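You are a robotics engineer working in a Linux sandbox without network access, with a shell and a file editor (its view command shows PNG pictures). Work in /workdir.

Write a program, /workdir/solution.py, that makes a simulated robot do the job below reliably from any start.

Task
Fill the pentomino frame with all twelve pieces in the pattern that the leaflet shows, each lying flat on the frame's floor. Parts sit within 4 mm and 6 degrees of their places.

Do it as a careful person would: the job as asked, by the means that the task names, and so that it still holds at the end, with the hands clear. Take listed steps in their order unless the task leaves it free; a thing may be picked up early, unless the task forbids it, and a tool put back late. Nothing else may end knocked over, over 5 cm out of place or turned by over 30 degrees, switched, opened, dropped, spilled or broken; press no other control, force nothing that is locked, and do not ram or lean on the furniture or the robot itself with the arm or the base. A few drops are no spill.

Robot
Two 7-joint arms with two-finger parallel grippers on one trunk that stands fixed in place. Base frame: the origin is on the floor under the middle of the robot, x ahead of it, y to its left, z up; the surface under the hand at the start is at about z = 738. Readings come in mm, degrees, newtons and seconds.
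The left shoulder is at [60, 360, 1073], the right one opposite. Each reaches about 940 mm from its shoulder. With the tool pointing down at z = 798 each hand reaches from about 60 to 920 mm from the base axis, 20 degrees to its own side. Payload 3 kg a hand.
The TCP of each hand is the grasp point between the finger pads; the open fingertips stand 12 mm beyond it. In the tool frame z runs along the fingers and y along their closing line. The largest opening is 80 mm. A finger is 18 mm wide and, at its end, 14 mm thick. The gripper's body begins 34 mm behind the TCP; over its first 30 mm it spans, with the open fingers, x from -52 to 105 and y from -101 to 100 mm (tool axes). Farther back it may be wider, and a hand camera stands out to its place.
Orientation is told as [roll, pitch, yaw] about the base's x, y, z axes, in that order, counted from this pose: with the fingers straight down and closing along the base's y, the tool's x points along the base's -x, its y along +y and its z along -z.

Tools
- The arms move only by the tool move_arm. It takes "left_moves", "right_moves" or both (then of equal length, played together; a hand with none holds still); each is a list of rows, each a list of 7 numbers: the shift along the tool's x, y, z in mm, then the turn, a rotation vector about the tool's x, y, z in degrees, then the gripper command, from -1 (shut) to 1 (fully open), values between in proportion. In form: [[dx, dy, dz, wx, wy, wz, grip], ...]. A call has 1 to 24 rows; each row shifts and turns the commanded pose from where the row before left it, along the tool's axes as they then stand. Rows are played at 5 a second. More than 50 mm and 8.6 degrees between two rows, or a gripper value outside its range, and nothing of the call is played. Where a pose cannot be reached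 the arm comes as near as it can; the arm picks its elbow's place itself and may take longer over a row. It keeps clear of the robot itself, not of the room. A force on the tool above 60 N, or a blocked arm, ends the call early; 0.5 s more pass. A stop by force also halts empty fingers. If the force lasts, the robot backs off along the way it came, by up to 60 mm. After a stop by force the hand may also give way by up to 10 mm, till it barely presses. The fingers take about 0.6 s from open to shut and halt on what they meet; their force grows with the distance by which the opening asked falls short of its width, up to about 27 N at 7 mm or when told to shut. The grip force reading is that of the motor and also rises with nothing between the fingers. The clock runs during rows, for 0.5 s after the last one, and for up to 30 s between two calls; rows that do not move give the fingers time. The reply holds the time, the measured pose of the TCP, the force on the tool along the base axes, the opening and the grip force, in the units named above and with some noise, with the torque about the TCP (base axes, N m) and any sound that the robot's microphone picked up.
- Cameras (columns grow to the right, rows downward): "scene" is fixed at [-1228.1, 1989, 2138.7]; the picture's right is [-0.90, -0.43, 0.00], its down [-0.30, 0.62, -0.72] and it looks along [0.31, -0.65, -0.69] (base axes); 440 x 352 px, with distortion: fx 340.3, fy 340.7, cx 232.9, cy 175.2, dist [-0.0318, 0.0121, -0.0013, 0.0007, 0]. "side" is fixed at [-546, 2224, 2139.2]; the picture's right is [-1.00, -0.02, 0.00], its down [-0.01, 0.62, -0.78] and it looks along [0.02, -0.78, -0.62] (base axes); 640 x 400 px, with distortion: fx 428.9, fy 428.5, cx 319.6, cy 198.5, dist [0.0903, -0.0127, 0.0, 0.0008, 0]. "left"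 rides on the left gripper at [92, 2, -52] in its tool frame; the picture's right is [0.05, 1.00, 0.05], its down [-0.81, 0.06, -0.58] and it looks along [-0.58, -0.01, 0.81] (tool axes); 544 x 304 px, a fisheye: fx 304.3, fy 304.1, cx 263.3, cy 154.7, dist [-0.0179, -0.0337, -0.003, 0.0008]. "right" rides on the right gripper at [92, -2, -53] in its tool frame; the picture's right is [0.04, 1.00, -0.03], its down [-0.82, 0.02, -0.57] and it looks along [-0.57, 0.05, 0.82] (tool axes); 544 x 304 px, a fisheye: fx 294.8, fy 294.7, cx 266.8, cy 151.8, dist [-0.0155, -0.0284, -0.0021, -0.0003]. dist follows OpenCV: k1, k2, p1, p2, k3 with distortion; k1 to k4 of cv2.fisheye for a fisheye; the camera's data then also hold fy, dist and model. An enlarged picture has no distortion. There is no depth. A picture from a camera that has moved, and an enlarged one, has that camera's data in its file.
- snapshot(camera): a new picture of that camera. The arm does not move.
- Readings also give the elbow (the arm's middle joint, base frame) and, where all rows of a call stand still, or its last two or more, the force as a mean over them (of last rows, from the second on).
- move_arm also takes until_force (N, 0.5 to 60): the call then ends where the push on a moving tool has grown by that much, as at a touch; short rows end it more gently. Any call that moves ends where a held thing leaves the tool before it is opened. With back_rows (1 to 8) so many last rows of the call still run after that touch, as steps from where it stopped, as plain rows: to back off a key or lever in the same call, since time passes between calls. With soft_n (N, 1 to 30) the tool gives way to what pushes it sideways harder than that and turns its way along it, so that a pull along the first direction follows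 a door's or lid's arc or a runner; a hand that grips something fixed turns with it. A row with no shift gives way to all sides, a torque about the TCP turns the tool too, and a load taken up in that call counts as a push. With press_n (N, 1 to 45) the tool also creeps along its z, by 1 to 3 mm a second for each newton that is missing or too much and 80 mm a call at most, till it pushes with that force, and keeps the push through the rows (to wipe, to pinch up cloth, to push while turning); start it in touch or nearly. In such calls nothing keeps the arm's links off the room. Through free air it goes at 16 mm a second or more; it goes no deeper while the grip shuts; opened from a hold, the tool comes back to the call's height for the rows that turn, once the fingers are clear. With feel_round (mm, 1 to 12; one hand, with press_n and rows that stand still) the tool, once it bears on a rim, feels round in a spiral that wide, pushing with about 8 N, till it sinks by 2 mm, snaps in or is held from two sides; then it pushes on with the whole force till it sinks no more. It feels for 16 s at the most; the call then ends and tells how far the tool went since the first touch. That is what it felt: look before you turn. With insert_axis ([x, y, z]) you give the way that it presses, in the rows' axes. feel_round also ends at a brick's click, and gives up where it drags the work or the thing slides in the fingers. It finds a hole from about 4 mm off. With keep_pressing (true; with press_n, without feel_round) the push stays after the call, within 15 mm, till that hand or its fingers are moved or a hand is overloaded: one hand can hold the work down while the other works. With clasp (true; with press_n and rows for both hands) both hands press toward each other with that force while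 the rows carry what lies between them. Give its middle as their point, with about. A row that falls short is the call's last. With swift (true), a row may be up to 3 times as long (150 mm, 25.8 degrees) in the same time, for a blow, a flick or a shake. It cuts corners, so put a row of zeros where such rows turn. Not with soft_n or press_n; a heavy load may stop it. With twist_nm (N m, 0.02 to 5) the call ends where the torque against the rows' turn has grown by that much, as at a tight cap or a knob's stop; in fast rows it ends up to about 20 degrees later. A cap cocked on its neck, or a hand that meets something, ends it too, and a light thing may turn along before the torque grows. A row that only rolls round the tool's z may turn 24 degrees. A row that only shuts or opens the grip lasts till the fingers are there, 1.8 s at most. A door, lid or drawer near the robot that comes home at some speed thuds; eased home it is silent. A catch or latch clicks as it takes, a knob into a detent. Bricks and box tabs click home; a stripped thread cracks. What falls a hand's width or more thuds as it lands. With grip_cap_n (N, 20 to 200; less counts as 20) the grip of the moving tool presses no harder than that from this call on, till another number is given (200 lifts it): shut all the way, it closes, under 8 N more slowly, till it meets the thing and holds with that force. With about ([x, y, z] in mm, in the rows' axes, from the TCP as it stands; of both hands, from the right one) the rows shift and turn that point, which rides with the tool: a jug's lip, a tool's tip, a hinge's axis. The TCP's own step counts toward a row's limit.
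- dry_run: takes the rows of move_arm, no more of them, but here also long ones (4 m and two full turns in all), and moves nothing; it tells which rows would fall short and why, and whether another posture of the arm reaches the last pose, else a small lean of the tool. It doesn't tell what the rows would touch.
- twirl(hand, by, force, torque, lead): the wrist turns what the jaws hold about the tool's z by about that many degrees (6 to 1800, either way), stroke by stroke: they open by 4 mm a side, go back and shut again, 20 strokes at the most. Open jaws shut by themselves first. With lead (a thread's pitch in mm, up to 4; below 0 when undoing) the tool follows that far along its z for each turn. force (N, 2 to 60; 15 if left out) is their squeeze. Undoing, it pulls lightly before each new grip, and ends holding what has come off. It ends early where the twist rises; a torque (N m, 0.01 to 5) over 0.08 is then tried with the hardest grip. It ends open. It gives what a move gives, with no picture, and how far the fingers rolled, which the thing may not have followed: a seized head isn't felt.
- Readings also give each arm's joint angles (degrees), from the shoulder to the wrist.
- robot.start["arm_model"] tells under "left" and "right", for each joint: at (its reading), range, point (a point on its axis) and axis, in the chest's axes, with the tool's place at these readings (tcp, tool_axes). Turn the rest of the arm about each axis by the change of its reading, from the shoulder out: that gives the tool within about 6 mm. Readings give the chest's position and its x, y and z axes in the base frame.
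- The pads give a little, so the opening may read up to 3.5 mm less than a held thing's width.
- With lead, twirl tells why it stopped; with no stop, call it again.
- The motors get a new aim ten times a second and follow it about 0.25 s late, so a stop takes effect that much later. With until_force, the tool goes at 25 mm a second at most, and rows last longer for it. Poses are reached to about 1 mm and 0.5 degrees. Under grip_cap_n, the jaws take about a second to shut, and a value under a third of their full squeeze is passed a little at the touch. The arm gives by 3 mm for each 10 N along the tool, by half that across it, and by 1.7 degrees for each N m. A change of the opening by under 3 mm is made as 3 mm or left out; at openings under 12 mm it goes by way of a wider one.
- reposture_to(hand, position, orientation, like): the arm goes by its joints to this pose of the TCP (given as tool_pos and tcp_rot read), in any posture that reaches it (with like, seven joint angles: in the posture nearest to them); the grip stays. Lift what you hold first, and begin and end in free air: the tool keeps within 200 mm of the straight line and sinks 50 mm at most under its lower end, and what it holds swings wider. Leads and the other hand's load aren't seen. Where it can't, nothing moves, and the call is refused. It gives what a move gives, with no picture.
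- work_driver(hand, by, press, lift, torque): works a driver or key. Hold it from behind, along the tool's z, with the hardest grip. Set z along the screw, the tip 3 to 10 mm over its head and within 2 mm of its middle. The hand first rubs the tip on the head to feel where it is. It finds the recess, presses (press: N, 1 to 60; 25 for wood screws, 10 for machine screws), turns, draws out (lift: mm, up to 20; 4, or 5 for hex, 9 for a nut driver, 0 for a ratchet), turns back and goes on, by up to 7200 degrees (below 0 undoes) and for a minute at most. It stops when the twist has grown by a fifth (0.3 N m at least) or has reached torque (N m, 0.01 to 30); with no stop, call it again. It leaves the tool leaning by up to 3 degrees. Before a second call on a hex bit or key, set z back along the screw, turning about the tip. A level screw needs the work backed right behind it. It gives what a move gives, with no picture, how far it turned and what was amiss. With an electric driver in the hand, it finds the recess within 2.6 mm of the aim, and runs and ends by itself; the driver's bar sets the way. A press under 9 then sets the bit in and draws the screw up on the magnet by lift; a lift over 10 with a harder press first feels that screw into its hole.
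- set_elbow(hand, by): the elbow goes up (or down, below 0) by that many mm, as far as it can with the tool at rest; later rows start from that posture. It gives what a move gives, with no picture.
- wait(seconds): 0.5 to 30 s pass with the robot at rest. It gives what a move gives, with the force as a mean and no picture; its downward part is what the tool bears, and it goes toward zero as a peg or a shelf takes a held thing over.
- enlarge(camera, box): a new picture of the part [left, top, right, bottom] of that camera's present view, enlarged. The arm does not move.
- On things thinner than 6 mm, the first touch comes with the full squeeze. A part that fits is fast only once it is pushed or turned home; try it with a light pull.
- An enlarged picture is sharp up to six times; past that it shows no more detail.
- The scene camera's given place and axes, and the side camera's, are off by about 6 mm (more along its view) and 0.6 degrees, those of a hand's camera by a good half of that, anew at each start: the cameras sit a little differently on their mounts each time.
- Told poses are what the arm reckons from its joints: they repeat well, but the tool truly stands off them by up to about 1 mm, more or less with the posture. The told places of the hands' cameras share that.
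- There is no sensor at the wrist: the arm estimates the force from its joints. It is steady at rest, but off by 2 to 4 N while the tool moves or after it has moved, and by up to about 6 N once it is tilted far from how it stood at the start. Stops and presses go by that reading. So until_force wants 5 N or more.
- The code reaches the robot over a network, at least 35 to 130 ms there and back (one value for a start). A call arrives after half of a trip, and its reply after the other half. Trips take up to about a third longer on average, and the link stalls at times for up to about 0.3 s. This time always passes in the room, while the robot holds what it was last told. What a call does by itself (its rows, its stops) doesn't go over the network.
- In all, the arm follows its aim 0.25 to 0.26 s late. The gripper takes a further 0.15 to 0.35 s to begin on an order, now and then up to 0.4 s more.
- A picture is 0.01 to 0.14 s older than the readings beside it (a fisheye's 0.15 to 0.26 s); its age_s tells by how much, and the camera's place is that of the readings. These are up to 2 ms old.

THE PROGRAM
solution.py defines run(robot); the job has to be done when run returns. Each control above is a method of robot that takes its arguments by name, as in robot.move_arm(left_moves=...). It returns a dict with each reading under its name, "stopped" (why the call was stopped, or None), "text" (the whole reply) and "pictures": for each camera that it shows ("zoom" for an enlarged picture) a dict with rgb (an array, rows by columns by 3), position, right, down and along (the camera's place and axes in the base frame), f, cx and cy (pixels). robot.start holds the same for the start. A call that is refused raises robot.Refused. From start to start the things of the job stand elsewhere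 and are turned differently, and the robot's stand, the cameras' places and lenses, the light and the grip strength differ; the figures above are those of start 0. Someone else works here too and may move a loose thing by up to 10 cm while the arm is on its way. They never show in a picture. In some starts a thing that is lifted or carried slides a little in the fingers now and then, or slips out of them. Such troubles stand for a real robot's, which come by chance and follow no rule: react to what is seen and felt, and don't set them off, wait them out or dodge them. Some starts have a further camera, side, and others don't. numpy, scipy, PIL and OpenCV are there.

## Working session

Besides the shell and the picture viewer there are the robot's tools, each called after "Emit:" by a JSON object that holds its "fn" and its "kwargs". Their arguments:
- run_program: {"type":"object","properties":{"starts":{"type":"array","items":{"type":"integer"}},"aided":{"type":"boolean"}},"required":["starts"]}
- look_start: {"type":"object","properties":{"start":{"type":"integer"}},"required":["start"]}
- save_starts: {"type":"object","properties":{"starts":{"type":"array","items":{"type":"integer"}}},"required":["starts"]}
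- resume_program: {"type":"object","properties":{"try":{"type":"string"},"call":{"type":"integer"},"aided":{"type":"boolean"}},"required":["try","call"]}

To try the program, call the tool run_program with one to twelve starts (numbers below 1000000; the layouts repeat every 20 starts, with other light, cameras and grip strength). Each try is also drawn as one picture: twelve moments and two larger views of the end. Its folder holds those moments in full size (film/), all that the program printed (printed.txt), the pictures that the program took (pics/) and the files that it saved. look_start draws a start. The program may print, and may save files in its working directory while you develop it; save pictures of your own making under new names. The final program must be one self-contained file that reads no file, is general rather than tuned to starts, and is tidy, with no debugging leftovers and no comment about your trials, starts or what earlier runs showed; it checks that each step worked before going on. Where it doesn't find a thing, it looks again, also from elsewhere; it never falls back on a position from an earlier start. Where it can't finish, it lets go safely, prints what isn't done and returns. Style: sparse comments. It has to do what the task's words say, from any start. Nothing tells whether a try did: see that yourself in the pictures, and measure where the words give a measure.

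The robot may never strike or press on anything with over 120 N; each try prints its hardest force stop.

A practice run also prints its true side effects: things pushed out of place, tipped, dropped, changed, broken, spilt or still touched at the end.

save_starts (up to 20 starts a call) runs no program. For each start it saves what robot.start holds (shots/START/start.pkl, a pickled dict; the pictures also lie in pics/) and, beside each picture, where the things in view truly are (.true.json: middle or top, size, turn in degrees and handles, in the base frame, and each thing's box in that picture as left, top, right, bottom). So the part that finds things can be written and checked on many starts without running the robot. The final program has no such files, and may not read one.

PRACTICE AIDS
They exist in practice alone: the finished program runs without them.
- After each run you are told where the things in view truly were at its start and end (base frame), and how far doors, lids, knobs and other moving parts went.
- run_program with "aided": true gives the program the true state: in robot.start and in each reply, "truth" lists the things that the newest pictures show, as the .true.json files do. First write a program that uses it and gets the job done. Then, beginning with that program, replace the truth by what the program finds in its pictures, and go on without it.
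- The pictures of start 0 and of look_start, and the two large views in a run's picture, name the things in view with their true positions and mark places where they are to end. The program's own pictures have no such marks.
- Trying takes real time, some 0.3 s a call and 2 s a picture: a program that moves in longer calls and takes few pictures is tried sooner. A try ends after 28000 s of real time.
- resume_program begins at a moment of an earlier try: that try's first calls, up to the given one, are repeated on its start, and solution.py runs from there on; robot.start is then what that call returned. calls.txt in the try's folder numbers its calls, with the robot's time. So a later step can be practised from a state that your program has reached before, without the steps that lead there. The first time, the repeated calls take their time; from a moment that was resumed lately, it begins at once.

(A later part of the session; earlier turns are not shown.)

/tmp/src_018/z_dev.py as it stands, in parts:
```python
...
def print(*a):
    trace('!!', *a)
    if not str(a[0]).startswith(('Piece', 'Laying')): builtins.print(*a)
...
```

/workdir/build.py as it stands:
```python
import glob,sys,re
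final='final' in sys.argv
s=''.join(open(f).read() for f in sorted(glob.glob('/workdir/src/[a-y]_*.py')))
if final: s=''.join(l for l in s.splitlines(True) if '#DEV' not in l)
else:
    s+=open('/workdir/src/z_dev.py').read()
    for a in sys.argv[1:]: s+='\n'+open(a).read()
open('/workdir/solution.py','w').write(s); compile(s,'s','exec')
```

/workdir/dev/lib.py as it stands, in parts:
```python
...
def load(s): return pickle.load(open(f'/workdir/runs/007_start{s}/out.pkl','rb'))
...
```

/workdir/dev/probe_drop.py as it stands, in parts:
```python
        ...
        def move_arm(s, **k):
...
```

```bash
cd /workdir && ls runs/018_start8001 runs/019_start8001; wc -l runs/018_start8001/calls.txt runs/019_start8001/calls.txt; paste <(cut -c1-60 runs/018_start8001/calls.txt) <(cut -c1-60 runs/019_start8001/calls.txt) | sed -n 1,70p; cat runs/019_start8001/log.txt | cut -c1-200 | head -60
```

```text
runs/018_start8001:
calls.txt
film
film.png
pics
printed.txt
solution.py

runs/019_start8001:
calls.txt
film
film.png
log.txt
pics
printed.txt
rec.pkl
solution.py
  423 runs/018_start8001/calls.txt
  461 runs/019_start8001/calls.txt
  884 total
1 2.1 s reposture_to	1 2.1 s reposture_to
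2 4.8 s move_arm	2 4.8 s move_arm
3 4.9 s enlarge	3 4.9 s enlarge
4 7.5 s reposture_to	4 7.5 s reposture_to
5 11.5 s move_arm	5 11.5 s move_arm
6 11.6 s enlarge	6 11.6 s enlarge
7 13.9 s move_arm	7 13.9 s move_arm
8 14.0 s enlarge	8 14.0 s enlarge
9 19.4 s move_arm	9 19.3 s move_arm
10 19.4 s enlarge	10 19.4 s enlarge
11 20.8 s set_elbow	11 20.8 s set_elbow
12 24.8 s move_arm	12 24.8 s move_arm
13 24.9 s enlarge	13 24.8 s enlarge
14 26.4 s move_arm	14 26.4 s move_arm
15 30.0 s move_arm	15 29.8 s move_arm
16 31.0 s move_arm	16 30.8 s move_arm
17 32.8 s move_arm	17 32.4 s move_arm
18 35.0 s reposture_to	18 34.8 s reposture_to
19 38.4 s move_arm	19 38.2 s move_arm
20 38.5 s enlarge	20 38.3 s enlarge
21 41.9 s move_arm	21 41.7 s move_arm
22 42.0 s enlarge	22 41.8 s enlarge
23 47.6 s move_arm	23 47.4 s move_arm
24 49.0 s move_arm	24 49.0 s move_arm
25 49.1 s enlarge	25 49.0 s enlarge
26 50.5 s set_elbow	26 50.4 s set_elbow
27 54.5 s move_arm	27 54.4 s move_arm
28 54.5 s enlarge	28 54.4 s enlarge
29 56.6 s move_arm	29 56.0 s move_arm
30 60.3 s move_arm	30 60.0 s move_arm
31 61.3 s move_arm	31 61.1 s move_arm
32 63.0 s move_arm	32 62.8 s move_arm
33 64.4 s move_arm	33 64.2 s move_arm
34 64.5 s enlarge	34 64.3 s enlarge
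35 64.8 s enlarge	35 64.6 s enlarge
36 66.7 s move_arm	36 67.2 s move_arm
37 67.5 s move_arm	37 68.1 s move_arm
38 70.2 s reposture_to	38 70.1 s reposture_to
39 73.0 s move_arm	39 72.9 s move_arm
40 73.1 s enlarge	40 73.0 s enlarge
41 75.7 s reposture_to	41 75.6 s reposture_to
42 78.9 s move_arm	42 79.6 s move_arm
43 79.0 s enlarge	43 79.6 s enlarge
44 81.1 s move_arm	44 81.7 s move_arm
45 81.1 s enlarge	45 81.8 s enlarge
46 83.2 s move_arm	46 83.9 s move_arm
47 83.4 s enlarge	47 83.9 s enlarge
48 88.3 s reposture_to	48 88.8 s reposture_to
49 92.8 s move_arm	49 93.3 s move_arm
50 92.9 s enlarge	50 93.4 s enlarge
51 95.0 s move_arm	51 95.4 s move_arm
52 95.1 s enlarge	52 95.5 s enlarge
53 96.7 s move_arm	53 97.1 s move_arm
54 97.9 s move_arm	54 98.3 s move_arm
55 98.7 s move_arm	55 99.0 s move_arm
56 99.9 s move_arm	56 100.2 s move_arm
57 100.0 s enlarge	57 100.3 s enlarge
58 105.6 s move_arm	58 105.9 s move_arm
59 107.1 s set_elbow	59 107.4 s set_elbow
60 108.5 s move_arm	60 108.8 s move_arm
61 108.6 s enlarge	61 108.9 s enlarge
62 108.7 s enlarge	62 109.0 s enlarge
63 109.9 s move_arm	63 110.2 s move_arm
64 111.1 s move_arm	64 111.4 s move_arm
65 111.9 s move_arm	65 112.2 s move_arm
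66 113.0 s move_arm	66 113.3 s move_arm
67 114.2 s move_arm	67 114.5 s move_arm
68 114.3 s enlarge	68 114.6 s enlarge
69 115.5 s move_arm	69 115.8 s move_arm
70 116.5 s move_arm	70 116.8 s move_arm
3 frame 0.95 222.25 [622.49 -125.62 758.39]
6 calib left 0.97 222.25
8 calib left 0.99 222.25
10 calib left 0.99 228.00
11 elbow left [327.00 248.90 1225.20] [304.90 224.00 1240.90] 54.07 [-0.04 0.00 -0.54 0.03 -0.01 0.04]
13 calib left 0.99 222.25
15 touch 2.90
20 calib right 0.96 228.00
22 calib right 0.98 228.00
25 calib right 0.98 228.00
26 elbow right [263.10 -341.00 1328.00] [254.10 -319.10 1331.90] -34.39 [-0.46 -0.10 -0.27 0.25 -0.00 -0.03]
28 calib right 0.96 222.25
30 touch 0.22
31 size 19.21 [622.22 -124.91 757.56] -82.47 [-0.09 0.11]
35 plan [162.00 49.00 0.00] True 1.00
35 order LNUXFTZPVWIY
47 found L 0.96 (553 92 767) yaw 90 tilt 0
47 found N 0.88 (457 147 754) yaw -113 tilt 0
47 found U 0.99 (747 -341 767) yaw -27 tilt 0
47 found X 0.97 (639 98 773) yaw -160 tilt 15
47 found F 0.90 (845 -417 767) yaw -105 tilt 0
47 found T 0.95 (834 -302 767) yaw -173 tilt 0
47 found Z 0.98 (757 107 767) yaw 137 tilt 0
47 found P 0.98 (632 229 767) yaw 74 tilt 0
47 found V 0.96 (826 -118 767) yaw -86 tilt 0
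47 found W 0.96 (568 -308 771) yaw -128 tilt 9
47 found I 1.00 (776 -1 767) yaw -178 tilt 0
47 found Y 0.91 (653 -448 767) yaw 6 tilt 0
50 close L left 0.98 (552 92 767) yaw 91 tilt 0 blend 0.00
52 above 0.97 90.00 [0.07 -0.20 -0.28 -0.54 -0.69 0.53]
55 pick L left -1.04 w 18.64 lean 0.00
57 held 0.99 79.00 [-0.31 -0.29 -0.33 -0.26 0.16 -0.06] swing 0.54
57 entry [0.00 0.00 0.00] [1.00 -1.00] [0.00 0.00] yaw -180.06
59 elbow left [350.90 302.20 1209.00] [305.90 229.10 1243.10] 30.41 [-66.71 -96.81 -18.15 0.35 0.29 166.36]
61 held 0.96 79.00 [0.06 -0.05 -0.11 0.04 -0.17 -0.04] swing -0.66
62 hover 0.93 114.75 [-0.34 -0.40 0.21 0.00 -0.01 0.01]
63 lineup 0 room 10.00 gap 10.00 [-0.33 -0.16 0.25] depth 7.04
64 lower 12.61 [-0.13 -0.19 -0.13 0.25]
66 lower 5 [-0.09 -0.12 -0.43 -0.25]
68 held 0.99 50.00 [0.53 -0.31 -0.13 -0.16 -0.02 0.18] swing -0.05
68 home [0.04 0.24 0.16 -0.23 -0.17 -0.42]
74 touch -0.20
79 reg 0.94 [-0.04 -0.03 -0.19 0.01 0.01 0.01]
79   seat L 0.92 [0.71 0.64 -0.52]
82 close N left 0.98 (456 147 754) yaw -112 tilt 0 blend 0.00
84 above 0.98 87.00 [-0.03 -0.14 0.36 -0.38 -0.30 0.05]
87 pick N left -0.75 w 37.85 lean 0.00
89 held 0.97 76.00 [-0.34 -0.50 -0.55 -0.12 0.10 0.08] swing 0.15
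89 entry [2.19 -1.54 -0.03] [1.00 -0.00] [0.00 1.00] yaw -179.92
91 held 0.96 76.00 [0.04 0.01 -0.00 0.00 -0.05 -0.00] swing -0.28
92 hover 0.96 148.25 [-0.43 -0.45 0.20 -0.01 -0.02 0.12]
93 lineup 0 room 2.14 gap 2.46 [0.24 -0.24 -0.30] depth 6.46
94 lower 12.61 [0.01 -0.42 0.00 -0.30]
96 lower 5 [-0.15 -0.04 -0.09 0.17]
98 held 0.96 32.00 [0.73 -0.06 -0.43 0.07 -0.02 -0.05] swing -0.14
98 home [-0.24 1.96 0.61 -0.17 0.08 0.22]
103 touch -0.30
108 reg 0.98 [-0.12 -0.09 -0.12 0.01 0.01 0.03]
111 close U right 0.96 (747 -341 767) yaw -27 tilt 0 blend 0.00
113 above 0.97 94.50 [-0.33 0.17 0.34 -0.04 -0.03 0.19]
```

```bash
cd /workdir && cat > solution.py <<'E'
def run(robot):
    s = robot.start
    print(s["stopped"], s["left_tool_pos"], s["left_force"], s["left_width"], s["right_tool_pos"], s["right_force"], s["right_width"])
E
```

```text
(no output)
```

Emit:
{"fn": "resume_program", "kwargs": {"try": "018_start8001", "call": 210}}

```text
start 8001: the program ran to its end; ended at 308 s after 0 calls; force stops 1, the hardest at 60 N; side effects: pento pink is still touched; picture: runs/020_start8001/film.png
truly, at the start (base frame, mm): blue pentomino middle [747.0, -341.0, 767.0], turned -27.0 degrees; yellow pentomino middle [639.0, 99.0, 767.0], turned -161.0 degrees; green pentomino middle [757.0, 107.0, 767.0], turned -43.0 degrees; red pentomino middle [568.0, -307.0, 767.0], turned -127.0 degrees; cream pentomino middle [653.0, -446.0, 767.0], turned 6.0 degrees; purple pentomino middle [825.0, -117.0, 767.0], turned -86.0 degrees; black pentomino middle [775.0, 0.0, 767.0], turned 2.0 degrees; pink pentomino middle [844.0, -416.0, 767.0], turned -105.0 degrees; orange pentomino middle [456.0, 147.0, 753.0], turned -112.0 degrees; teal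 pentomino middle [833.0, -300.0, 767.0], turned -173.0 degrees; brown pentomino middle [552.0, 92.0, 767.0], turned 91.0 degrees; beige pentomino middle [631.0, 229.0, 767.0], turned 75.0 degrees; pentomino frame middle [622.0, -125.0, 768.0], turned -82.0 degrees; pentomino board middle [693.0, -115.0, 755.0], turned -82.0 degrees
truly, at the end (base frame, mm): blue pentomino middle [584.0, -52.0, 778.0], turned -82.0 degrees; yellow pentomino middle [587.0, -80.0, 778.0], turned -82.0 degrees; green pentomino middle [757.0, 107.0, 767.0], turned -43.0 degrees; red pentomino middle [568.0, -307.0, 767.0], turned -127.0 degrees; cream pentomino middle [653.0, -446.0, 767.0], turned 6.0 degrees; purple pentomino middle [825.0, -117.0, 767.0], turned -86.0 degrees; black pentomino middle [775.0, 0.0, 767.0], turned 2.0 degrees; pink pentomino middle [628.0, -94.0, 788.0], turned -83.0 degrees; orange pentomino middle [635.0, -65.0, 778.0], turned -83.0 degrees; teal pentomino middle [833.0, -300.0, 767.0], turned -173.0 degrees; brown pentomino middle [654.0, -63.0, 778.0], turned -83.0 degrees; beige pentomino middle [631.0, 229.0, 767.0], turned 75.0 degrees; pentomino frame middle [622.0, -125.0, 768.0], turned -82.0 degrees; pentomino board middle [693.0, -115.0, 755.0], turned -82.0 degrees; pentomino leaflet middle [972.0, -78.0, 877.0], turned -82.0 degrees; gear stand middle [712.0, -113.0, 444.0], turned -82.0 degrees
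None [367.3, 360.0, 1381.4] [0.6, 1.2, -1.1] 80.0 [618.2, -92.4, 804.9] [-0.1, -1.2, 1.4] 37.1
```

```bash
cd /workdir && python3 - <<'E'
def L(p):
    r=[l.split() for l in open(p)]; t=[float(x[1]) for x in r]
    return [f"{x[0]}:{x[3][:1]}{b-a:.1f}" for x,a,b in zip(r,[0]+t,t)]
print(' '.join(L('runs/018_start8001/calls.txt')[47:212])); print()
print(' '.join(L('runs/019_start8001/calls.txt')[47:212]))
E
sed -n 60,130p runs/019_start8001/log.txt | cut -c1-150 | grep -v seat
```

```text
48:r4.9 49:m4.5 50:e0.1 51:m2.1 52:e0.1 53:m1.6 54:m1.2 55:m0.8 56:m1.2 57:e0.1 58:m5.6 59:s1.5 60:m1.4 61:e0.1 62:e0.1 63:m1.2 64:m1.2 65:m0.8 66:m1.1 67:m1.2 68:e0.1 69:m1.2 70:m1.0 71:m0.7 72:m1.2 73:m1.2 74:m2.2 75:m0.9 76:m5.5 77:m1.1 78:e0.1 79:e0.1 80:m5.6 81:m2.0 82:e0.0 83:m1.6 84:e0.0 85:m1.7 86:m1.7 87:m0.7 88:m1.2 89:e0.1 90:m3.0 91:e0.1 92:e0.1 93:m1.3 94:m1.1 95:m1.0 96:m1.2 97:m1.2 98:e0.0 99:m1.2 100:m1.0 101:m1.4 102:m1.6 103:m1.9 104:m1.0 105:m5.4 106:m1.0 107:e0.0 108:e0.1 109:r3.6 110:m6.0 111:e0.0 112:m1.5 113:e0.1 114:m1.6 115:m1.7 116:m0.8 117:m1.2 118:e0.0 119:m3.5 120:e0.1 121:e0.1 122:m1.2 123:m1.2 124:m0.8 125:m1.0 126:m1.0 127:e0.0 128:m1.6 129:m1.0 130:m1.5 131:m1.2 132:m2.0 133:m0.9 134:m3.6 135:e0.1 136:e0.1 137:r3.3 138:m5.4 139:e0.0 140:m1.6 141:e0.1 142:m1.6 143:m1.7 144:m0.8 145:m1.1 146:e0.1 147:m3.7 148:e0.1 149:e0.1 150:m1.2 151:m1.4 152:m1.4 153:m1.4 154:m1.1 155:m0.8 156:m1.2 157:m0.9 158:e0.1 159:m1.2 160:m1.0 161:m1.4 162:m1.0 163:m2.1 164:m1.0 165:m3.4 166:e0.0 167:e0.1 168:r3.8 169:m5.4 170:m0.8 171:e0.1 172:m1.5 173:e0.0 174:m1.7 175:m1.8 176:m0.8 177:m1.2 178:e0.1 179:m3.8 180:m0.9 181:m1.4 182:r4.7 183:m2.7 184:e0.1 185:r2.0 186:m3.2 187:e0.0 188:m2.4 189:e0.1 190:m2.2 191:e0.0 192:m3.8 193:e0.0 194:e0.1 195:m3.9 196:e0.1 197:s1.2 198:m1.8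 199:e0.1 200:m1.6 201:m1.7 202:m0.8 203:m1.2 204:e0.0 205:m1.9 206:e0.1 207:e0.2 208:m1.2 209:m1.2 210:m0.8 211:m0.7 212:m1.0

48:r4.9 49:m4.5 50:e0.1 51:m2.0 52:e0.1 53:m1.6 54:m1.2 55:m0.7 56:m1.2 57:e0.1 58:m5.6 59:s1.5 60:m1.4 61:e0.1 62:e0.1 63:m1.2 64:m1.2 65:m0.8 66:m1.1 67:m1.2 68:e0.1 69:m1.2 70:m1.0 71:m0.8 72:m1.1 73:m1.2 74:m2.1 75:m1.0 76:m5.4 77:m1.1 78:e0.1 79:e0.1 80:m5.6 81:m2.0 82:e0.0 83:m1.6 84:e0.1 85:m1.6 86:m1.2 87:m0.7 88:m1.2 89:e0.1 90:m3.1 91:e0.0 92:e0.2 93:m1.2 94:m1.1 95:m1.0 96:m1.2 97:m1.2 98:e0.0 99:m1.3 100:m1.0 101:m1.8 102:m1.6 103:m2.2 104:m1.0 105:m5.6 106:m1.0 107:e0.1 108:e0.0 109:r3.6 110:m5.2 111:e0.1 112:m1.5 113:e0.1 114:m1.6 115:m1.7 116:m0.8 117:m1.1 118:e0.1 119:m3.5 120:e0.1 121:e0.1 122:m1.2 123:m1.2 124:m0.8 125:m0.8 126:m1.0 127:e0.0 128:m1.6 129:m1.0 130:m1.3 131:m1.2 132:m2.0 133:m1.0 134:m3.6 135:e0.0 136:e0.1 137:r3.2 138:m4.0 139:e0.1 140:m1.6 141:e0.1 142:m1.6 143:m1.7 144:m0.8 145:m1.1 146:e0.1 147:m3.2 148:m0.9 149:s1.4 150:m3.0 151:e0.0 152:r2.7 153:m3.2 154:e0.1 155:m2.1 156:e0.2 157:m2.1 158:e0.1 159:m13.9 160:e0.1 161:e0.1 162:r3.9 163:m4.8 164:e0.1 165:m2.8 166:e0.1 167:m1.6 168:m1.2 169:m0.7 170:m1.2 171:e0.1 172:m7.1 173:m2.0 174:m1.2 175:m2.2 176:m1.2 177:m1.0 178:m3.2 179:m1.4 180:m1.2 181:e0.0 182:m2.6 183:s1.2 184:m1.5 185:m1.7 186:e0.1 187:m1.6 188:m1.4 189:m0.7 190:m1.2 191:e0.1 192:s1.8 193:m5.6 194:m2.9 195:m2.0 196:m1.2 197:m0.9 198:m1.4 199:m0.9 200:m1.1 201:r3.2 202:m4.6 203:e0.1 204:m1.5 205:e0.1 206:m1.6 207:m1.8 208:m0.7 209:m1.2 210:e0.1 211:m3.1 212:e0.0
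113 above 0.97 94.50 [-0.33 0.17 0.34 -0.04 -0.03 0.19]
116 pick U right -0.86 w 57.06 lean 0.00
118 held 0.94 78.50 [-0.34 0.00 -0.52 0.09 0.25 0.11] swing 0.44
118 entry [-0.00 -0.58 -0.00] [1.00 1.00] [0.00 0.00] yaw 90.11
120 held 0.96 78.50 [-0.02 -0.01 -0.04 0.06 0.08 0.09] swing 0.21
121 hover 0.98 147.05 [0.40 -0.03 0.21 0.01 -0.00 0.01]
122 lineup 0 room 2.76 gap 3.05 [0.06 -0.31 0.05] depth 7.10
123 lower 12.61 [0.08 -0.11 -0.39 0.05]
125 lower 8.70 [-0.37 0.61 0.35 0.05]
127 held 0.97 79.50 [0.08 -0.06 -0.01 -0.09 0.04 -0.00] swing 0.08
127 home [-0.10 -0.50 7.84 -0.35 -0.07 0.05]
132 touch -0.10
136 reg 0.99 [0.24 0.39 -0.09 -0.04 0.02 0.04]
139 close X left 0.99 (641 99 767) yaw -160 tilt 0 blend 0.00
141 above 0.99 99.50 [0.77 -0.36 0.25 -0.06 -0.12 -0.08]
144 pick X left -1.26 w 57.06 lean 0.00
146 held 0.98 79.50 [0.58 -0.47 -1.45 0.23 0.12 0.17] swing 0.21
146 entry [2.50 -0.10 0.01] [-0.00 1.00] [0.00 -1.00] yaw -89.83
147    > stopped in row 13 (left hand): the held thing left the tool; the commanded pose is now the measured one
147 !! Piece X: stopped in row 13 (left hand): the held thing left the tool; the commanded pose is now the measured one
149 elbow left [322.20 263.90 1243.10] [285.20 213.00 1258.10] 19.32 [-0.25 -0.13 -0.21 0.08 0.00 -0.08]
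158 found X 0.62 None
158 found F 0.92 (845 -417 767) yaw -105 tilt 0
158 found T 0.91 (834 -301 767) yaw -173 tilt 0
158 found Z 0.98 (758 108 767) yaw 137 tilt 0
158 found P 0.94 (631 229 772) yaw 77 tilt 19
158 found V 0.97 (826 -118 767) yaw -86 tilt 0
158 found W 0.98 (569 -308 773) yaw -128 tilt 14
158 found I 1.00 (776 -1 767) yaw -178 tilt 0
158 found Y 1.00 (653 -447 773) yaw 6 tilt 11
158 found X 0.86 (609 3 785) yaw 176 tilt 89
161 reg 0.98 [0.12 0.22 0.02 -0.06 0.06 -0.06]
164 close X left 0.99 (610 3 785) yaw 175 tilt 90 blend 0.00
166 above 0.97 53.50 [0.09 0.57 0.18 -0.04 -0.02 -0.52]
169 pick X left 0.06 w 18.64 lean 0.62
171 held 0.96 27.50 [1.40 -0.11 -0.84 -0.27 -1.96 0.26] swing -1.96
171 lay (529 171 786) yaw 67 tilt 90 lean 46.00
181 close X left 0.92 (530 173 786) yaw 67 tilt 90 blend 0.00
183 elbow left [258.90 352.90 1332.00] [248.10 324.00 1338.00] 37.11 [7.88 9.71 -4.34 12.28 -15.22 22.11]
186 above 0.99 87.00 [0.48 0.92 0.55 0.03 0.04 -0.13]
189 pick X left -0.74 w 18.64 lean 43.78
191 held 0.99 63.00 [-0.03 -0.49 -1.23 -0.02 0.01 -0.05] swing 0.02
191 lay (529 171 769) yaw -82 tilt 4 lean 42.00
192 elbow left [326.00 316.10 1257.00] [316.10 290.00 1263.10] 31.60 [0.28 0.59 0.44 0.01 -0.01 -0.06]
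203 close X right 0.99 (528 171 767) yaw -83 tilt 0 blend 0.00
205 above 0.99 98.50 [-0.16 0.13 0.60 -0.01 -0.04 0.01]
208 pick X right -1.26 w 57.06 lean 0.00
210 held 0.96 78.00 [-0.32 -0.05 -0.54 -0.06 0.10 0.10] swing 0.15
210 entry [2.54 -0.08 -0.00] [-0.00 1.00] [0.00 -1.00] yaw 90.10
212 held 0.98 78.00 [-0.01 0.02 -0.02 -0.04 0.09 -0.01] swing 0.13
213 hover 0.97 141.20 [0.30 0.05 0.23 -0.00 -0.00 0.01]
214 lineup 0 room 0.58 gap 0.54 [-0.06 0.02 -0.04] depth 6.82
215 lower 12.61 [0.02 -0.09 -0.35 -0.04]
217 lower 5 [-0.27 0.30 -0.54 -0.04]
219 held 0.98 78.00 [0.05 0.01 -0.07 0.03 0.05 -0.01] swing 0.08
219 home [0.11 -0.95 0.83 -0.06 -0.13 -0.03]
224 touch 0.10
228 reg 0.99 [0.35 0.15 -0.07 -0.05 0.01 -0.00]
230 close F right 0.98 (845 -417 767) yaw -106 tilt 0 blend 0.00
232 above 0.98 91.50 [-0.25 -0.50 0.37 -0.04 -0.05 0.08]
235 pick F right -0.86 w 57.06 lean 0.00
237 held 0.96 80.50 [-0.62 -0.04 -0.50 0.09 0.21 0.08] swing 0.54
237 entry [2.61 0.58 -0.09] [-0.00 -0.00] [0.00 0.00] yaw -179.92
239 held 0.94 80.50 [0.06 0.00 -0.00 0.00 0.09 0.08] swing 0.21
240 hover 0.94 233.12 [0.31 0.13 0.35 0.00 -0.00 -0.03]
241 lineup 0 room 1.11 gap 1.04 [0.01 -0.11 -0.17] depth 7.16
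242 lower 12.61 [-0.52 0.44 -0.84 -0.17]
244 lower 8.76 [-0.39 -0.04 -0.09 0.14]
246 held 0.96 58.75 [0.16 -0.04 -0.09 -0.22 -0.01 -0.01] swing -0.03
246 home [-0.36 0.21 7.87 -0.11 -0.33 0.15]
```

Emit:
{"fn": "resume_program", "kwargs": {"try": "018_start8001", "call": 32}}

```text
start 8001: the program ran to its end; ended at 63 s after 0 calls; force stops 1, the hardest at 60 N; side effects: none; picture: runs/021_start8001/film.png
truly, at the start (base frame, mm): blue pentomino middle [747.0, -341.0, 767.0], turned -27.0 degrees; yellow pentomino middle [639.0, 99.0, 767.0], turned -161.0 degrees; green pentomino middle [757.0, 107.0, 767.0], turned -43.0 degrees; red pentomino middle [568.0, -307.0, 767.0], turned -127.0 degrees; cream pentomino middle [653.0, -446.0, 767.0], turned 6.0 degrees; purple pentomino middle [825.0, -117.0, 767.0], turned -86.0 degrees; black pentomino middle [775.0, 0.0, 767.0], turned 2.0 degrees; pink pentomino middle [844.0, -416.0, 767.0], turned -105.0 degrees; orange pentomino middle [456.0, 147.0, 753.0], turned -112.0 degrees; teal pentomino middle [833.0, -300.0, 767.0], turned -173.0 degrees; brown pentomino middle [552.0, 92.0, 767.0], turned 91.0 degrees; beige pentomino middle [631.0, 229.0, 767.0], turned 75.0 degrees; pentomino frame middle [622.0, -125.0, 768.0], turned -82.0 degrees; pentomino board middle [693.0, -115.0, 755.0], turned -82.0 degrees
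truly, at the end (base frame, mm): blue pentomino middle [747.0, -341.0, 767.0], turned -27.0 degrees; yellow pentomino middle [639.0, 99.0, 767.0], turned -161.0 degrees; green pentomino middle [757.0, 107.0, 767.0], turned -43.0 degrees; red pentomino middle [568.0, -307.0, 767.0], turned -127.0 degrees; cream pentomino middle [653.0, -446.0, 767.0], turned 6.0 degrees; purple pentomino middle [825.0, -117.0, 767.0], turned -86.0 degrees; black pentomino middle [775.0, 0.0, 767.0], turned 2.0 degrees; pink pentomino middle [844.0, -416.0, 767.0], turned -105.0 degrees; orange pentomino middle [456.0, 147.0, 753.0], turned -112.0 degrees; teal pentomino middle [833.0, -300.0, 767.0], turned -173.0 degrees; brown pentomino middle [552.0, 92.0, 767.0], turned 91.0 degrees; beige pentomino middle [631.0, 229.0, 767.0], turned 75.0 degrees; pentomino frame middle [622.0, -125.0, 768.0], turned -82.0 degrees; pentomino board middle [693.0, -115.0, 755.0], turned -82.0 degrees; pentomino leaflet middle [972.0, -78.0, 877.0], turned -82.0 degrees
None [366.9, 360.1, 1381.2] [1.2, 1.1, -0.7] 19.5 [705.0, -121.6, 1014.7] [-2.0, -1.3, -0.2] 79.6
```

```bash
cd /workdir && cat > solution.py <<'E'
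def run(robot):
    print(robot.start["text"])
E
grep -n -B3 -A3 "60 N\|above" runs/012_start2009/log.txt | head -20 | cut -c1-260
```

```text
10-25 elbow right [270.00 -341.80 1323.00] [261.00 -320.10 1327.00] -35.33 [-26.60 3.29 -0.15 0.15 -0.02 -176.52]
11-27 calib right 0.97 225.00
12-29 calib right 0.97 222.25
13:31    > stopped in row 13 (right hand): the force on the tool passed its limit at 60 N (the readings are from after the stop); the commanded pose is now the measured one
14-31 touch -0.48
15-32 size 19.60 [629.48 -125.72 746.87] -98.63 [0.27 -0.23]
16-36 plan [160.50 46.00 0.00] True 1.00
```

Emit:
{"fn": "resume_program", "kwargs": {"try": "018_start8001", "call": 15}}

```text
start 8001: the program ran to its end; ended at 30 s after 0 calls; force stops 0; side effects: none; picture: runs/022_start8001/film.png
truly, at the start (base frame, mm): blue pentomino middle [747.0, -341.0, 767.0], turned -27.0 degrees; yellow pentomino middle [639.0, 99.0, 767.0], turned -161.0 degrees; green pentomino middle [757.0, 107.0, 767.0], turned -43.0 degrees; red pentomino middle [568.0, -307.0, 767.0], turned -127.0 degrees; cream pentomino middle [653.0, -446.0, 767.0], turned 6.0 degrees; purple pentomino middle [825.0, -117.0, 767.0], turned -86.0 degrees; black pentomino middle [775.0, 0.0, 767.0], turned 2.0 degrees; pink pentomino middle [844.0, -416.0, 767.0], turned -105.0 degrees; orange pentomino middle [456.0, 147.0, 753.0], turned -112.0 degrees; teal pentomino middle [833.0, -300.0, 767.0], turned -173.0 degrees; brown pentomino middle [552.0, 92.0, 767.0], turned 91.0 degrees; beige pentomino middle [631.0, 229.0, 767.0], turned 75.0 degrees; pentomino frame middle [622.0, -125.0, 768.0], turned -82.0 degrees; pentomino board middle [693.0, -115.0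, 755.0], turned -82.0 degrees
truly, at the end (base frame, mm): blue pentomino middle [747.0, -341.0, 767.0], turned -27.0 degrees; yellow pentomino middle [639.0, 99.0, 767.0], turned -161.0 degrees; green pentomino middle [757.0, 107.0, 767.0], turned -43.0 degrees; red pentomino middle [568.0, -307.0, 767.0], turned -127.0 degrees; cream pentomino middle [653.0, -446.0, 767.0], turned 6.0 degrees; purple pentomino middle [825.0, -117.0, 767.0], turned -86.0 degrees; black pentomino middle [775.0, 0.0, 767.0], turned 2.0 degrees; pink pentomino middle [844.0, -416.0, 767.0], turned -105.0 degrees; orange pentomino middle [456.0, 147.0, 753.0], turned -112.0 degrees; teal pentomino middle [833.0, -300.0, 767.0], turned -173.0 degrees; brown pentomino middle [552.0, 92.0, 767.0], turned 91.0 degrees; beige pentomino middle [631.0, 229.0, 767.0], turned 75.0 degrees; pentomino frame middle [622.0, -125.0, 768.0], turned -82.0 degrees; pentomino board middle [693.0, -115.0, 755.0], turned -82.0 degrees; pentomino leaflet middle [972.0, -78.0, 877.0], turned -82.0 degrees; gear stand middle [712.0, -113.0, 444.0], turned -82.0 degrees
t: 30.0
left_tool_pos: [622.9, -125.1, 781.0]
left_tcp_rot: [0.0, 0.1, 7.8]
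left_force: [2.3, -0.5, -1.2]
left_torque: [0.3, 0.11, 0.12]
left_width: 19.5
left_grasp_force: 0.0
left_joint angles: [38.8, 57.1, 2.7, 73.6, -2.9, 49.4, 49.9]
left_elbow: [299.0, 163.0, 1175.0]
right_tool_pos: [367.0, -360.3, 1381.2]
right_tcp_rot: [0.2, 0.1, -0.1]
right_force: [-1.7, -1.6, -0.1]
right_torque: [-0.09, -0.13, 0.06]
right_width: 80.0
right_grasp_force: 0.0
right_joint angles: [0.2, -34.9, -0.2, 104.9, 0.1, 110.1, 0.2]
right_elbow: [-53.0, -360.9, 1378.9]
left joints allow a turn about the tool's z of: [280.0, -80.0]
chest position: [-0.0, 0.0, 1073.2]
chest axes: [[1.0, 0.0, 0.0], [0.0, 1.0, 0.0], [0.0, 0.0, 1.0]]
stopped in row 15 (left hand): the force on the tool changed by as much as was asked; the commanded pose now lies on the row's line, as far along as the tool got
```

Emit:
{"fn": "resume_program", "kwargs": {"try": "018_start8001", "call": 30}}

```text
start 8001: the program ran to its end; ended at 60 s after 0 calls; force stops 1, the hardest at 60 N; side effects: none; picture: runs/023_start8001/film.png
truly, at the start (base frame, mm): blue pentomino middle [747.0, -341.0, 767.0], turned -27.0 degrees; yellow pentomino middle [639.0, 99.0, 767.0], turned -161.0 degrees; green pentomino middle [757.0, 107.0, 767.0], turned -43.0 degrees; red pentomino middle [568.0, -307.0, 767.0], turned -127.0 degrees; cream pentomino middle [653.0, -446.0, 767.0], turned 6.0 degrees; purple pentomino middle [825.0, -117.0, 767.0], turned -86.0 degrees; black pentomino middle [775.0, 0.0, 767.0], turned 2.0 degrees; pink pentomino middle [844.0, -416.0, 767.0], turned -105.0 degrees; orange pentomino middle [456.0, 147.0, 753.0], turned -112.0 degrees; teal pentomino middle [833.0, -300.0, 767.0], turned -173.0 degrees; brown pentomino middle [552.0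, 92.0, 767.0], turned 91.0 degrees; beige pentomino middle [631.0, 229.0, 767.0], turned 75.0 degrees; pentomino frame middle [622.0, -125.0, 768.0], turned -82.0 degrees; pentomino board middle [693.0, -115.0, 755.0], turned -82.0 degrees
truly, at the end (base frame, mm): blue pentomino middle [747.0, -341.0, 767.0], turned -27.0 degrees; yellow pentomino middle [639.0, 99.0, 767.0], turned -161.0 degrees; green pentomino middle [757.0, 107.0, 767.0], turned -43.0 degrees; red pentomino middle [568.0, -307.0, 767.0], turned -127.0 degrees; purple pentomino middle [825.0, -117.0, 767.0], turned -86.0 degrees; black pentomino middle [775.0, 0.0, 767.0], turned 2.0 degrees; pink pentomino middle [844.0, -416.0, 767.0], turned -105.0 degrees; orange pentomino middle [456.0, 147.0, 753.0], turned -112.0 degrees; teal pentomino middle [833.0, -300.0, 767.0], turned -173.0 degrees; brown pentomino middle [552.0, 92.0, 767.0], turned 91.0 degrees; beige pentomino middle [631.0, 229.0, 767.0], turned 75.0 degrees; pentomino frame middle [622.0, -125.0, 768.0], turned -82.0 degrees; pentomino board middle [693.0, -115.0, 755.0], turned -82.0 degrees; pentomino leaflet middle [972.0, -78.0, 877.0], turned -82.0 degrees; gear stand middle [712.0, -113.0, 444.0], turned -82.0 degrees; gear puzzle board middle [800.0, -101.0, 401.0], turned -82.0 degrees
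t: 60.3
left_tool_pos: [366.9, 360.1, 1381.2]
left_tcp_rot: [-0.1, 0.0, 0.1]
left_force: [1.0, 1.3, -0.2]
left_torque: [-0.16, 0.11, 0.17]
left_width: 19.5
left_grasp_force: 0.0
left_joint angles: [-0.1, -35.0, 0.0, 105.0, 0.1, 110.1, 0.0]
left_elbow: [-54.1, 360.1, 1379.0]
right_tool_pos: [622.8, -124.0, 781.2]
right_tcp_rot: [0.0, 0.3, 7.4]
right_force: [-0.8, -1.4, -0.2]
right_torque: [0.07, 0.06, 0.08]
right_width: 19.9
right_grasp_force: 0.0
right_joint angles: [23.2, 36.9, -0.4, 112.3, 0.7, 31.0, 14.8]
right_elbow: [295.1, -260.0, 1276.0]
right joints allow a turn about the tool's z of: [140.0, -260.0]
chest position: [-0.0, 0.0, 1073.2]
chest axes: [[1.0, 0.0, 0.0], [0.0, 1.0, 0.0], [0.0, 0.0, 1.0]]
stops so far: 1, the hardest at 60 N
stopped in row 16 (right hand): the force on the tool passed its limit at 60 N (the readings are from after the stop); the commanded pose is now the measured one
```

```bash
cd /workdir && cat > /tmp/q.py <<'E'
import pickle,glob,numpy as np
for p in sorted(glob.glob('runs/01[2359]_start*/rec.pkl')):
    try: st,calls=pickle.load(open(p,'rb'))
    except Exception as e: continue
    out=[]
    for i,(n,k,r) in enumerate(calls[:45]):
        if n=='move_arm' and k.get('until_force')==7:
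            h='left' if 'left_moves' in k else 'right'
            prev=[c for c in calls[:i] if h+'_force' in c[2]][-1][2]
            out.append(f"{h[0]} F0 {prev[h+'_force'][2]:5.1f} F {r[h+'_force'][2]:5.1f} dz {prev[h+'_tool_pos'][2]-r[h+'_tool_pos'][2]:4.1f} {(r['stopped'] or '')[11:18]} {'LIMIT' if 'limit' in (r['stopped'] or '') else ''}")
    print(p[5:18],' | '.join(out))
E
python3 /tmp/q.py
```

```text
012_start2000 
012_start2001 
012_start2002 
012_start2003 
012_start2006 
012_start2007 
012_start2008 
012_start2009 
012_start2010 
012_start2014 
012_start2016 
012_start2019 
013_start1002 l F0   3.4 F   2.5 dz 19.9 row 18   | r F0  -0.3 F  -1.7 dz 18.5 row 17  
013_start3003 l F0   1.3 F   2.5 dz 20.9 row 17   | r F0   1.0 F   1.4 dz 18.3 row 16  
013_start3006 l F0   0.2 F   0.3 dz 24.0 row 20   | r F0  -0.4 F  -0.2 dz 19.7 row 16  
013_start3007 r F0   1.6 F   1.1 dz 19.4 row 17   | l F0   0.3 F   0.9 dz 20.0 row 15  
013_start3008 l F0   0.1 F   0.6 dz 21.2 row 18   | r F0   1.9 F   1.5 dz 19.4 row 17  
013_start3009 l F0  -0.2 F   0.1 dz 10.7 row 11   | r F0   1.5 F   2.8 dz 19.7 row 16  
013_start3010 r F0   1.3 F   1.8 dz 14.5 row 12   | l F0  -0.5 F  -0.2 dz 18.9 row 15  
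013_start3014 l F0   1.0 F   0.9 dz 18.5 row 16   | r F0   0.0 F  -0.1 dz 20.1 row 17  
013_start3016 r F0   1.2 F   1.2 dz 17.2 row 15   | l F0   1.6 F   5.0 dz 21.3 row 18  
013_start3019 r F0   0.7 F   5.2 dz 21.5 row 18   | l F0   2.2 F   0.0 dz 19.3 row 17  
015_start5000 r F0   2.0 F   1.1 dz 17.9 row 16   | l F0   0.7 F   0.1 dz 19.7 row 17  
015_start5001 l F0  -2.3 F  -0.1 dz 19.9 row 17   | r F0   1.1 F   2.8 dz 19.7 row 16  
015_start5004 l F0   1.4 F  -0.1 dz 21.7 row 19   | r F0   0.3 F   1.0 dz 18.4 row 16  
015_start5005 r F0   0.0 F   2.9 dz 17.0 row 15   | l F0   1.5 F   1.7 dz 17.0 row 16  
015_start5011 l F0   1.2 F   1.7 dz 17.8 row 16   | r F0   1.1 F   1.5 dz 19.1 row 17  
015_start5012 l F0   0.0 F   0.0 dz 20.5 row 17   | r F0  -1.8 F   1.2 dz 19.3 row 16  
015_start5013 r F0   1.5 F   2.4 dz 17.9 row 17   | l F0  -0.1 F   2.1 dz 19.8 row 16  
015_start5015 l F0   0.3 F  -0.6 dz 15.5 row 16   | r F0  -0.7 F   0.9 dz 20.4 row 17  
015_start5017 l F0   0.1 F   0.9 dz 19.5 row 17   | r F0   1.0 F   1.9 dz 19.1 row 17  
015_start5018 l F0  -0.4 F   0.6 dz 16.1 row 14   | r F0  -0.3 F   0.6 dz 19.8 row 15  
015_start5022 l F0   1.2 F   2.2 dz 18.8 row 16   | r F0  -1.2 F   0.3 dz 19.6 row 15  
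015_start5029 l F0   2.0 F   2.0 dz 10.8 row 9 (  | r F0  -0.2 F   0.2 dz 18.7 row 16  
019_start8001 l F0  -0.9 F  -1.1 dz 15.9 row 14   | r F0   1.6 F  -0.6 dz 19.2 row 17  
```

```bash
cd /workdir && cat > solution.py <<'E'
import numpy as np
def run(robot):
    rng=np.random.default_rng(0)
    z=robot.start["right_tool_pos"][2]; floor=781.2
    for opening,step in ((20,1.5),(0,1.5),(20,3),(0,3)):
        g=2*opening/80-1; hard=[]; zs=[]
        for i in range(90):
            up=floor+9+rng.uniform(0,3)-z
            r=robot.move_arm(right_moves=[[0,0,-up/2,0,0,0,g]]*2)
            if i==0: r=robot.move_arm(right_moves=[[0,0,0,0,0,0,g]]*4)
            r=robot.move_arm(right_moves=[[0,0,step,0,0,0,g]]*int(27/step),until_force=7)
            z=r["right_tool_pos"][2]; zs.append(z)
            if 'limit' in (r["stopped"] or ''): hard.append((i,z,r["stopped"][60:85]))
        print(opening,step,'z %.2f +- %.2f'%(np.mean(zs),np.std(zs)),min(zs),max(zs),hard)
E
```

```text
(no output)
```

Emit:
{"fn": "resume_program", "kwargs": {"try": "018_start8001", "call": 29}}

```text
start 8001: the program ran to its end; ended at 1194 s after 724 calls; force stops 0; side effects: none; picture: runs/024_start8001/film.png
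truly, at the start (base frame, mm): blue pentomino middle [747.0, -341.0, 767.0], turned -27.0 degrees; yellow pentomino middle [639.0, 99.0, 767.0], turned -161.0 degrees; green pentomino middle [757.0, 107.0, 767.0], turned -43.0 degrees; red pentomino middle [568.0, -307.0, 767.0], turned -127.0 degrees; cream pentomino middle [653.0, -446.0, 767.0], turned 6.0 degrees; purple pentomino middle [825.0, -117.0, 767.0], turned -86.0 degrees; black pentomino middle [775.0, 0.0, 767.0], turned 2.0 degrees; pink pentomino middle [844.0, -416.0, 767.0], turned -105.0 degrees; orange pentomino middle [456.0, 147.0, 753.0], turned -112.0 degrees; teal pentomino middle [833.0, -300.0, 767.0], turned -173.0 degrees; brown pentomino middle [552.0, 92.0, 767.0], turned 91.0 degrees; beige pentomino middle [631.0, 229.0, 767.0], turned 75.0 degrees; pentomino frame middle [622.0, -125.0, 768.0], turned -82.0 degrees; pentomino board middle [693.0, -115.0, 755.0], turned -82.0 degrees
truly, at the end (base frame, mm): blue pentomino middle [747.0, -340.0, 767.0], turned -27.0 degrees; yellow pentomino middle [640.0, 99.0, 767.0], turned -161.0 degrees; green pentomino middle [757.0, 107.0, 767.0], turned -43.0 degrees; red pentomino middle [568.0, -307.0, 767.0], turned -127.0 degrees; purple pentomino middle [826.0, -117.0, 767.0], turned -86.0 degrees; black pentomino middle [775.0, 0.0, 767.0], turned 2.0 degrees; pink pentomino middle [845.0, -416.0, 767.0], turned -105.0 degrees; orange pentomino middle [456.0, 147.0, 753.0], turned -112.0 degrees; teal pentomino middle [834.0, -300.0, 767.0], turned -173.0 degrees; brown pentomino middle [552.0, 92.0, 767.0], turned 91.0 degrees; beige pentomino middle [631.0, 229.0, 767.0], turned 75.0 degrees; pentomino frame middle [623.0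, -124.0, 768.0], turned -82.0 degrees; pentomino board middle [694.0, -115.0, 755.0], turned -82.0 degrees; pentomino leaflet middle [972.0, -78.0, 877.0], turned -82.0 degrees; gear stand middle [712.0, -113.0, 444.0], turned -82.0 degrees; gear puzzle board middle [800.0, -101.0, 401.0], turned -82.0 degrees
20 1.5 z 781.20 +- 0.13 780.9 781.5 []
0 1.5 z 781.19 +- 0.12 780.9 781.4 []
20 3 z 781.15 +- 0.11 780.9 781.5 []
0 3 z 781.13 +- 0.11 780.9 781.4 []
```

```bash
cd /workdir && python3 build.py final && cp solution.py /tmp/final_025.py && diff solution.py /tmp/final_018.py; grep -c "DEV\|pickle\|open(" solution.py
```

```text
1116a1117
> 
1491d1491
< 
0
```

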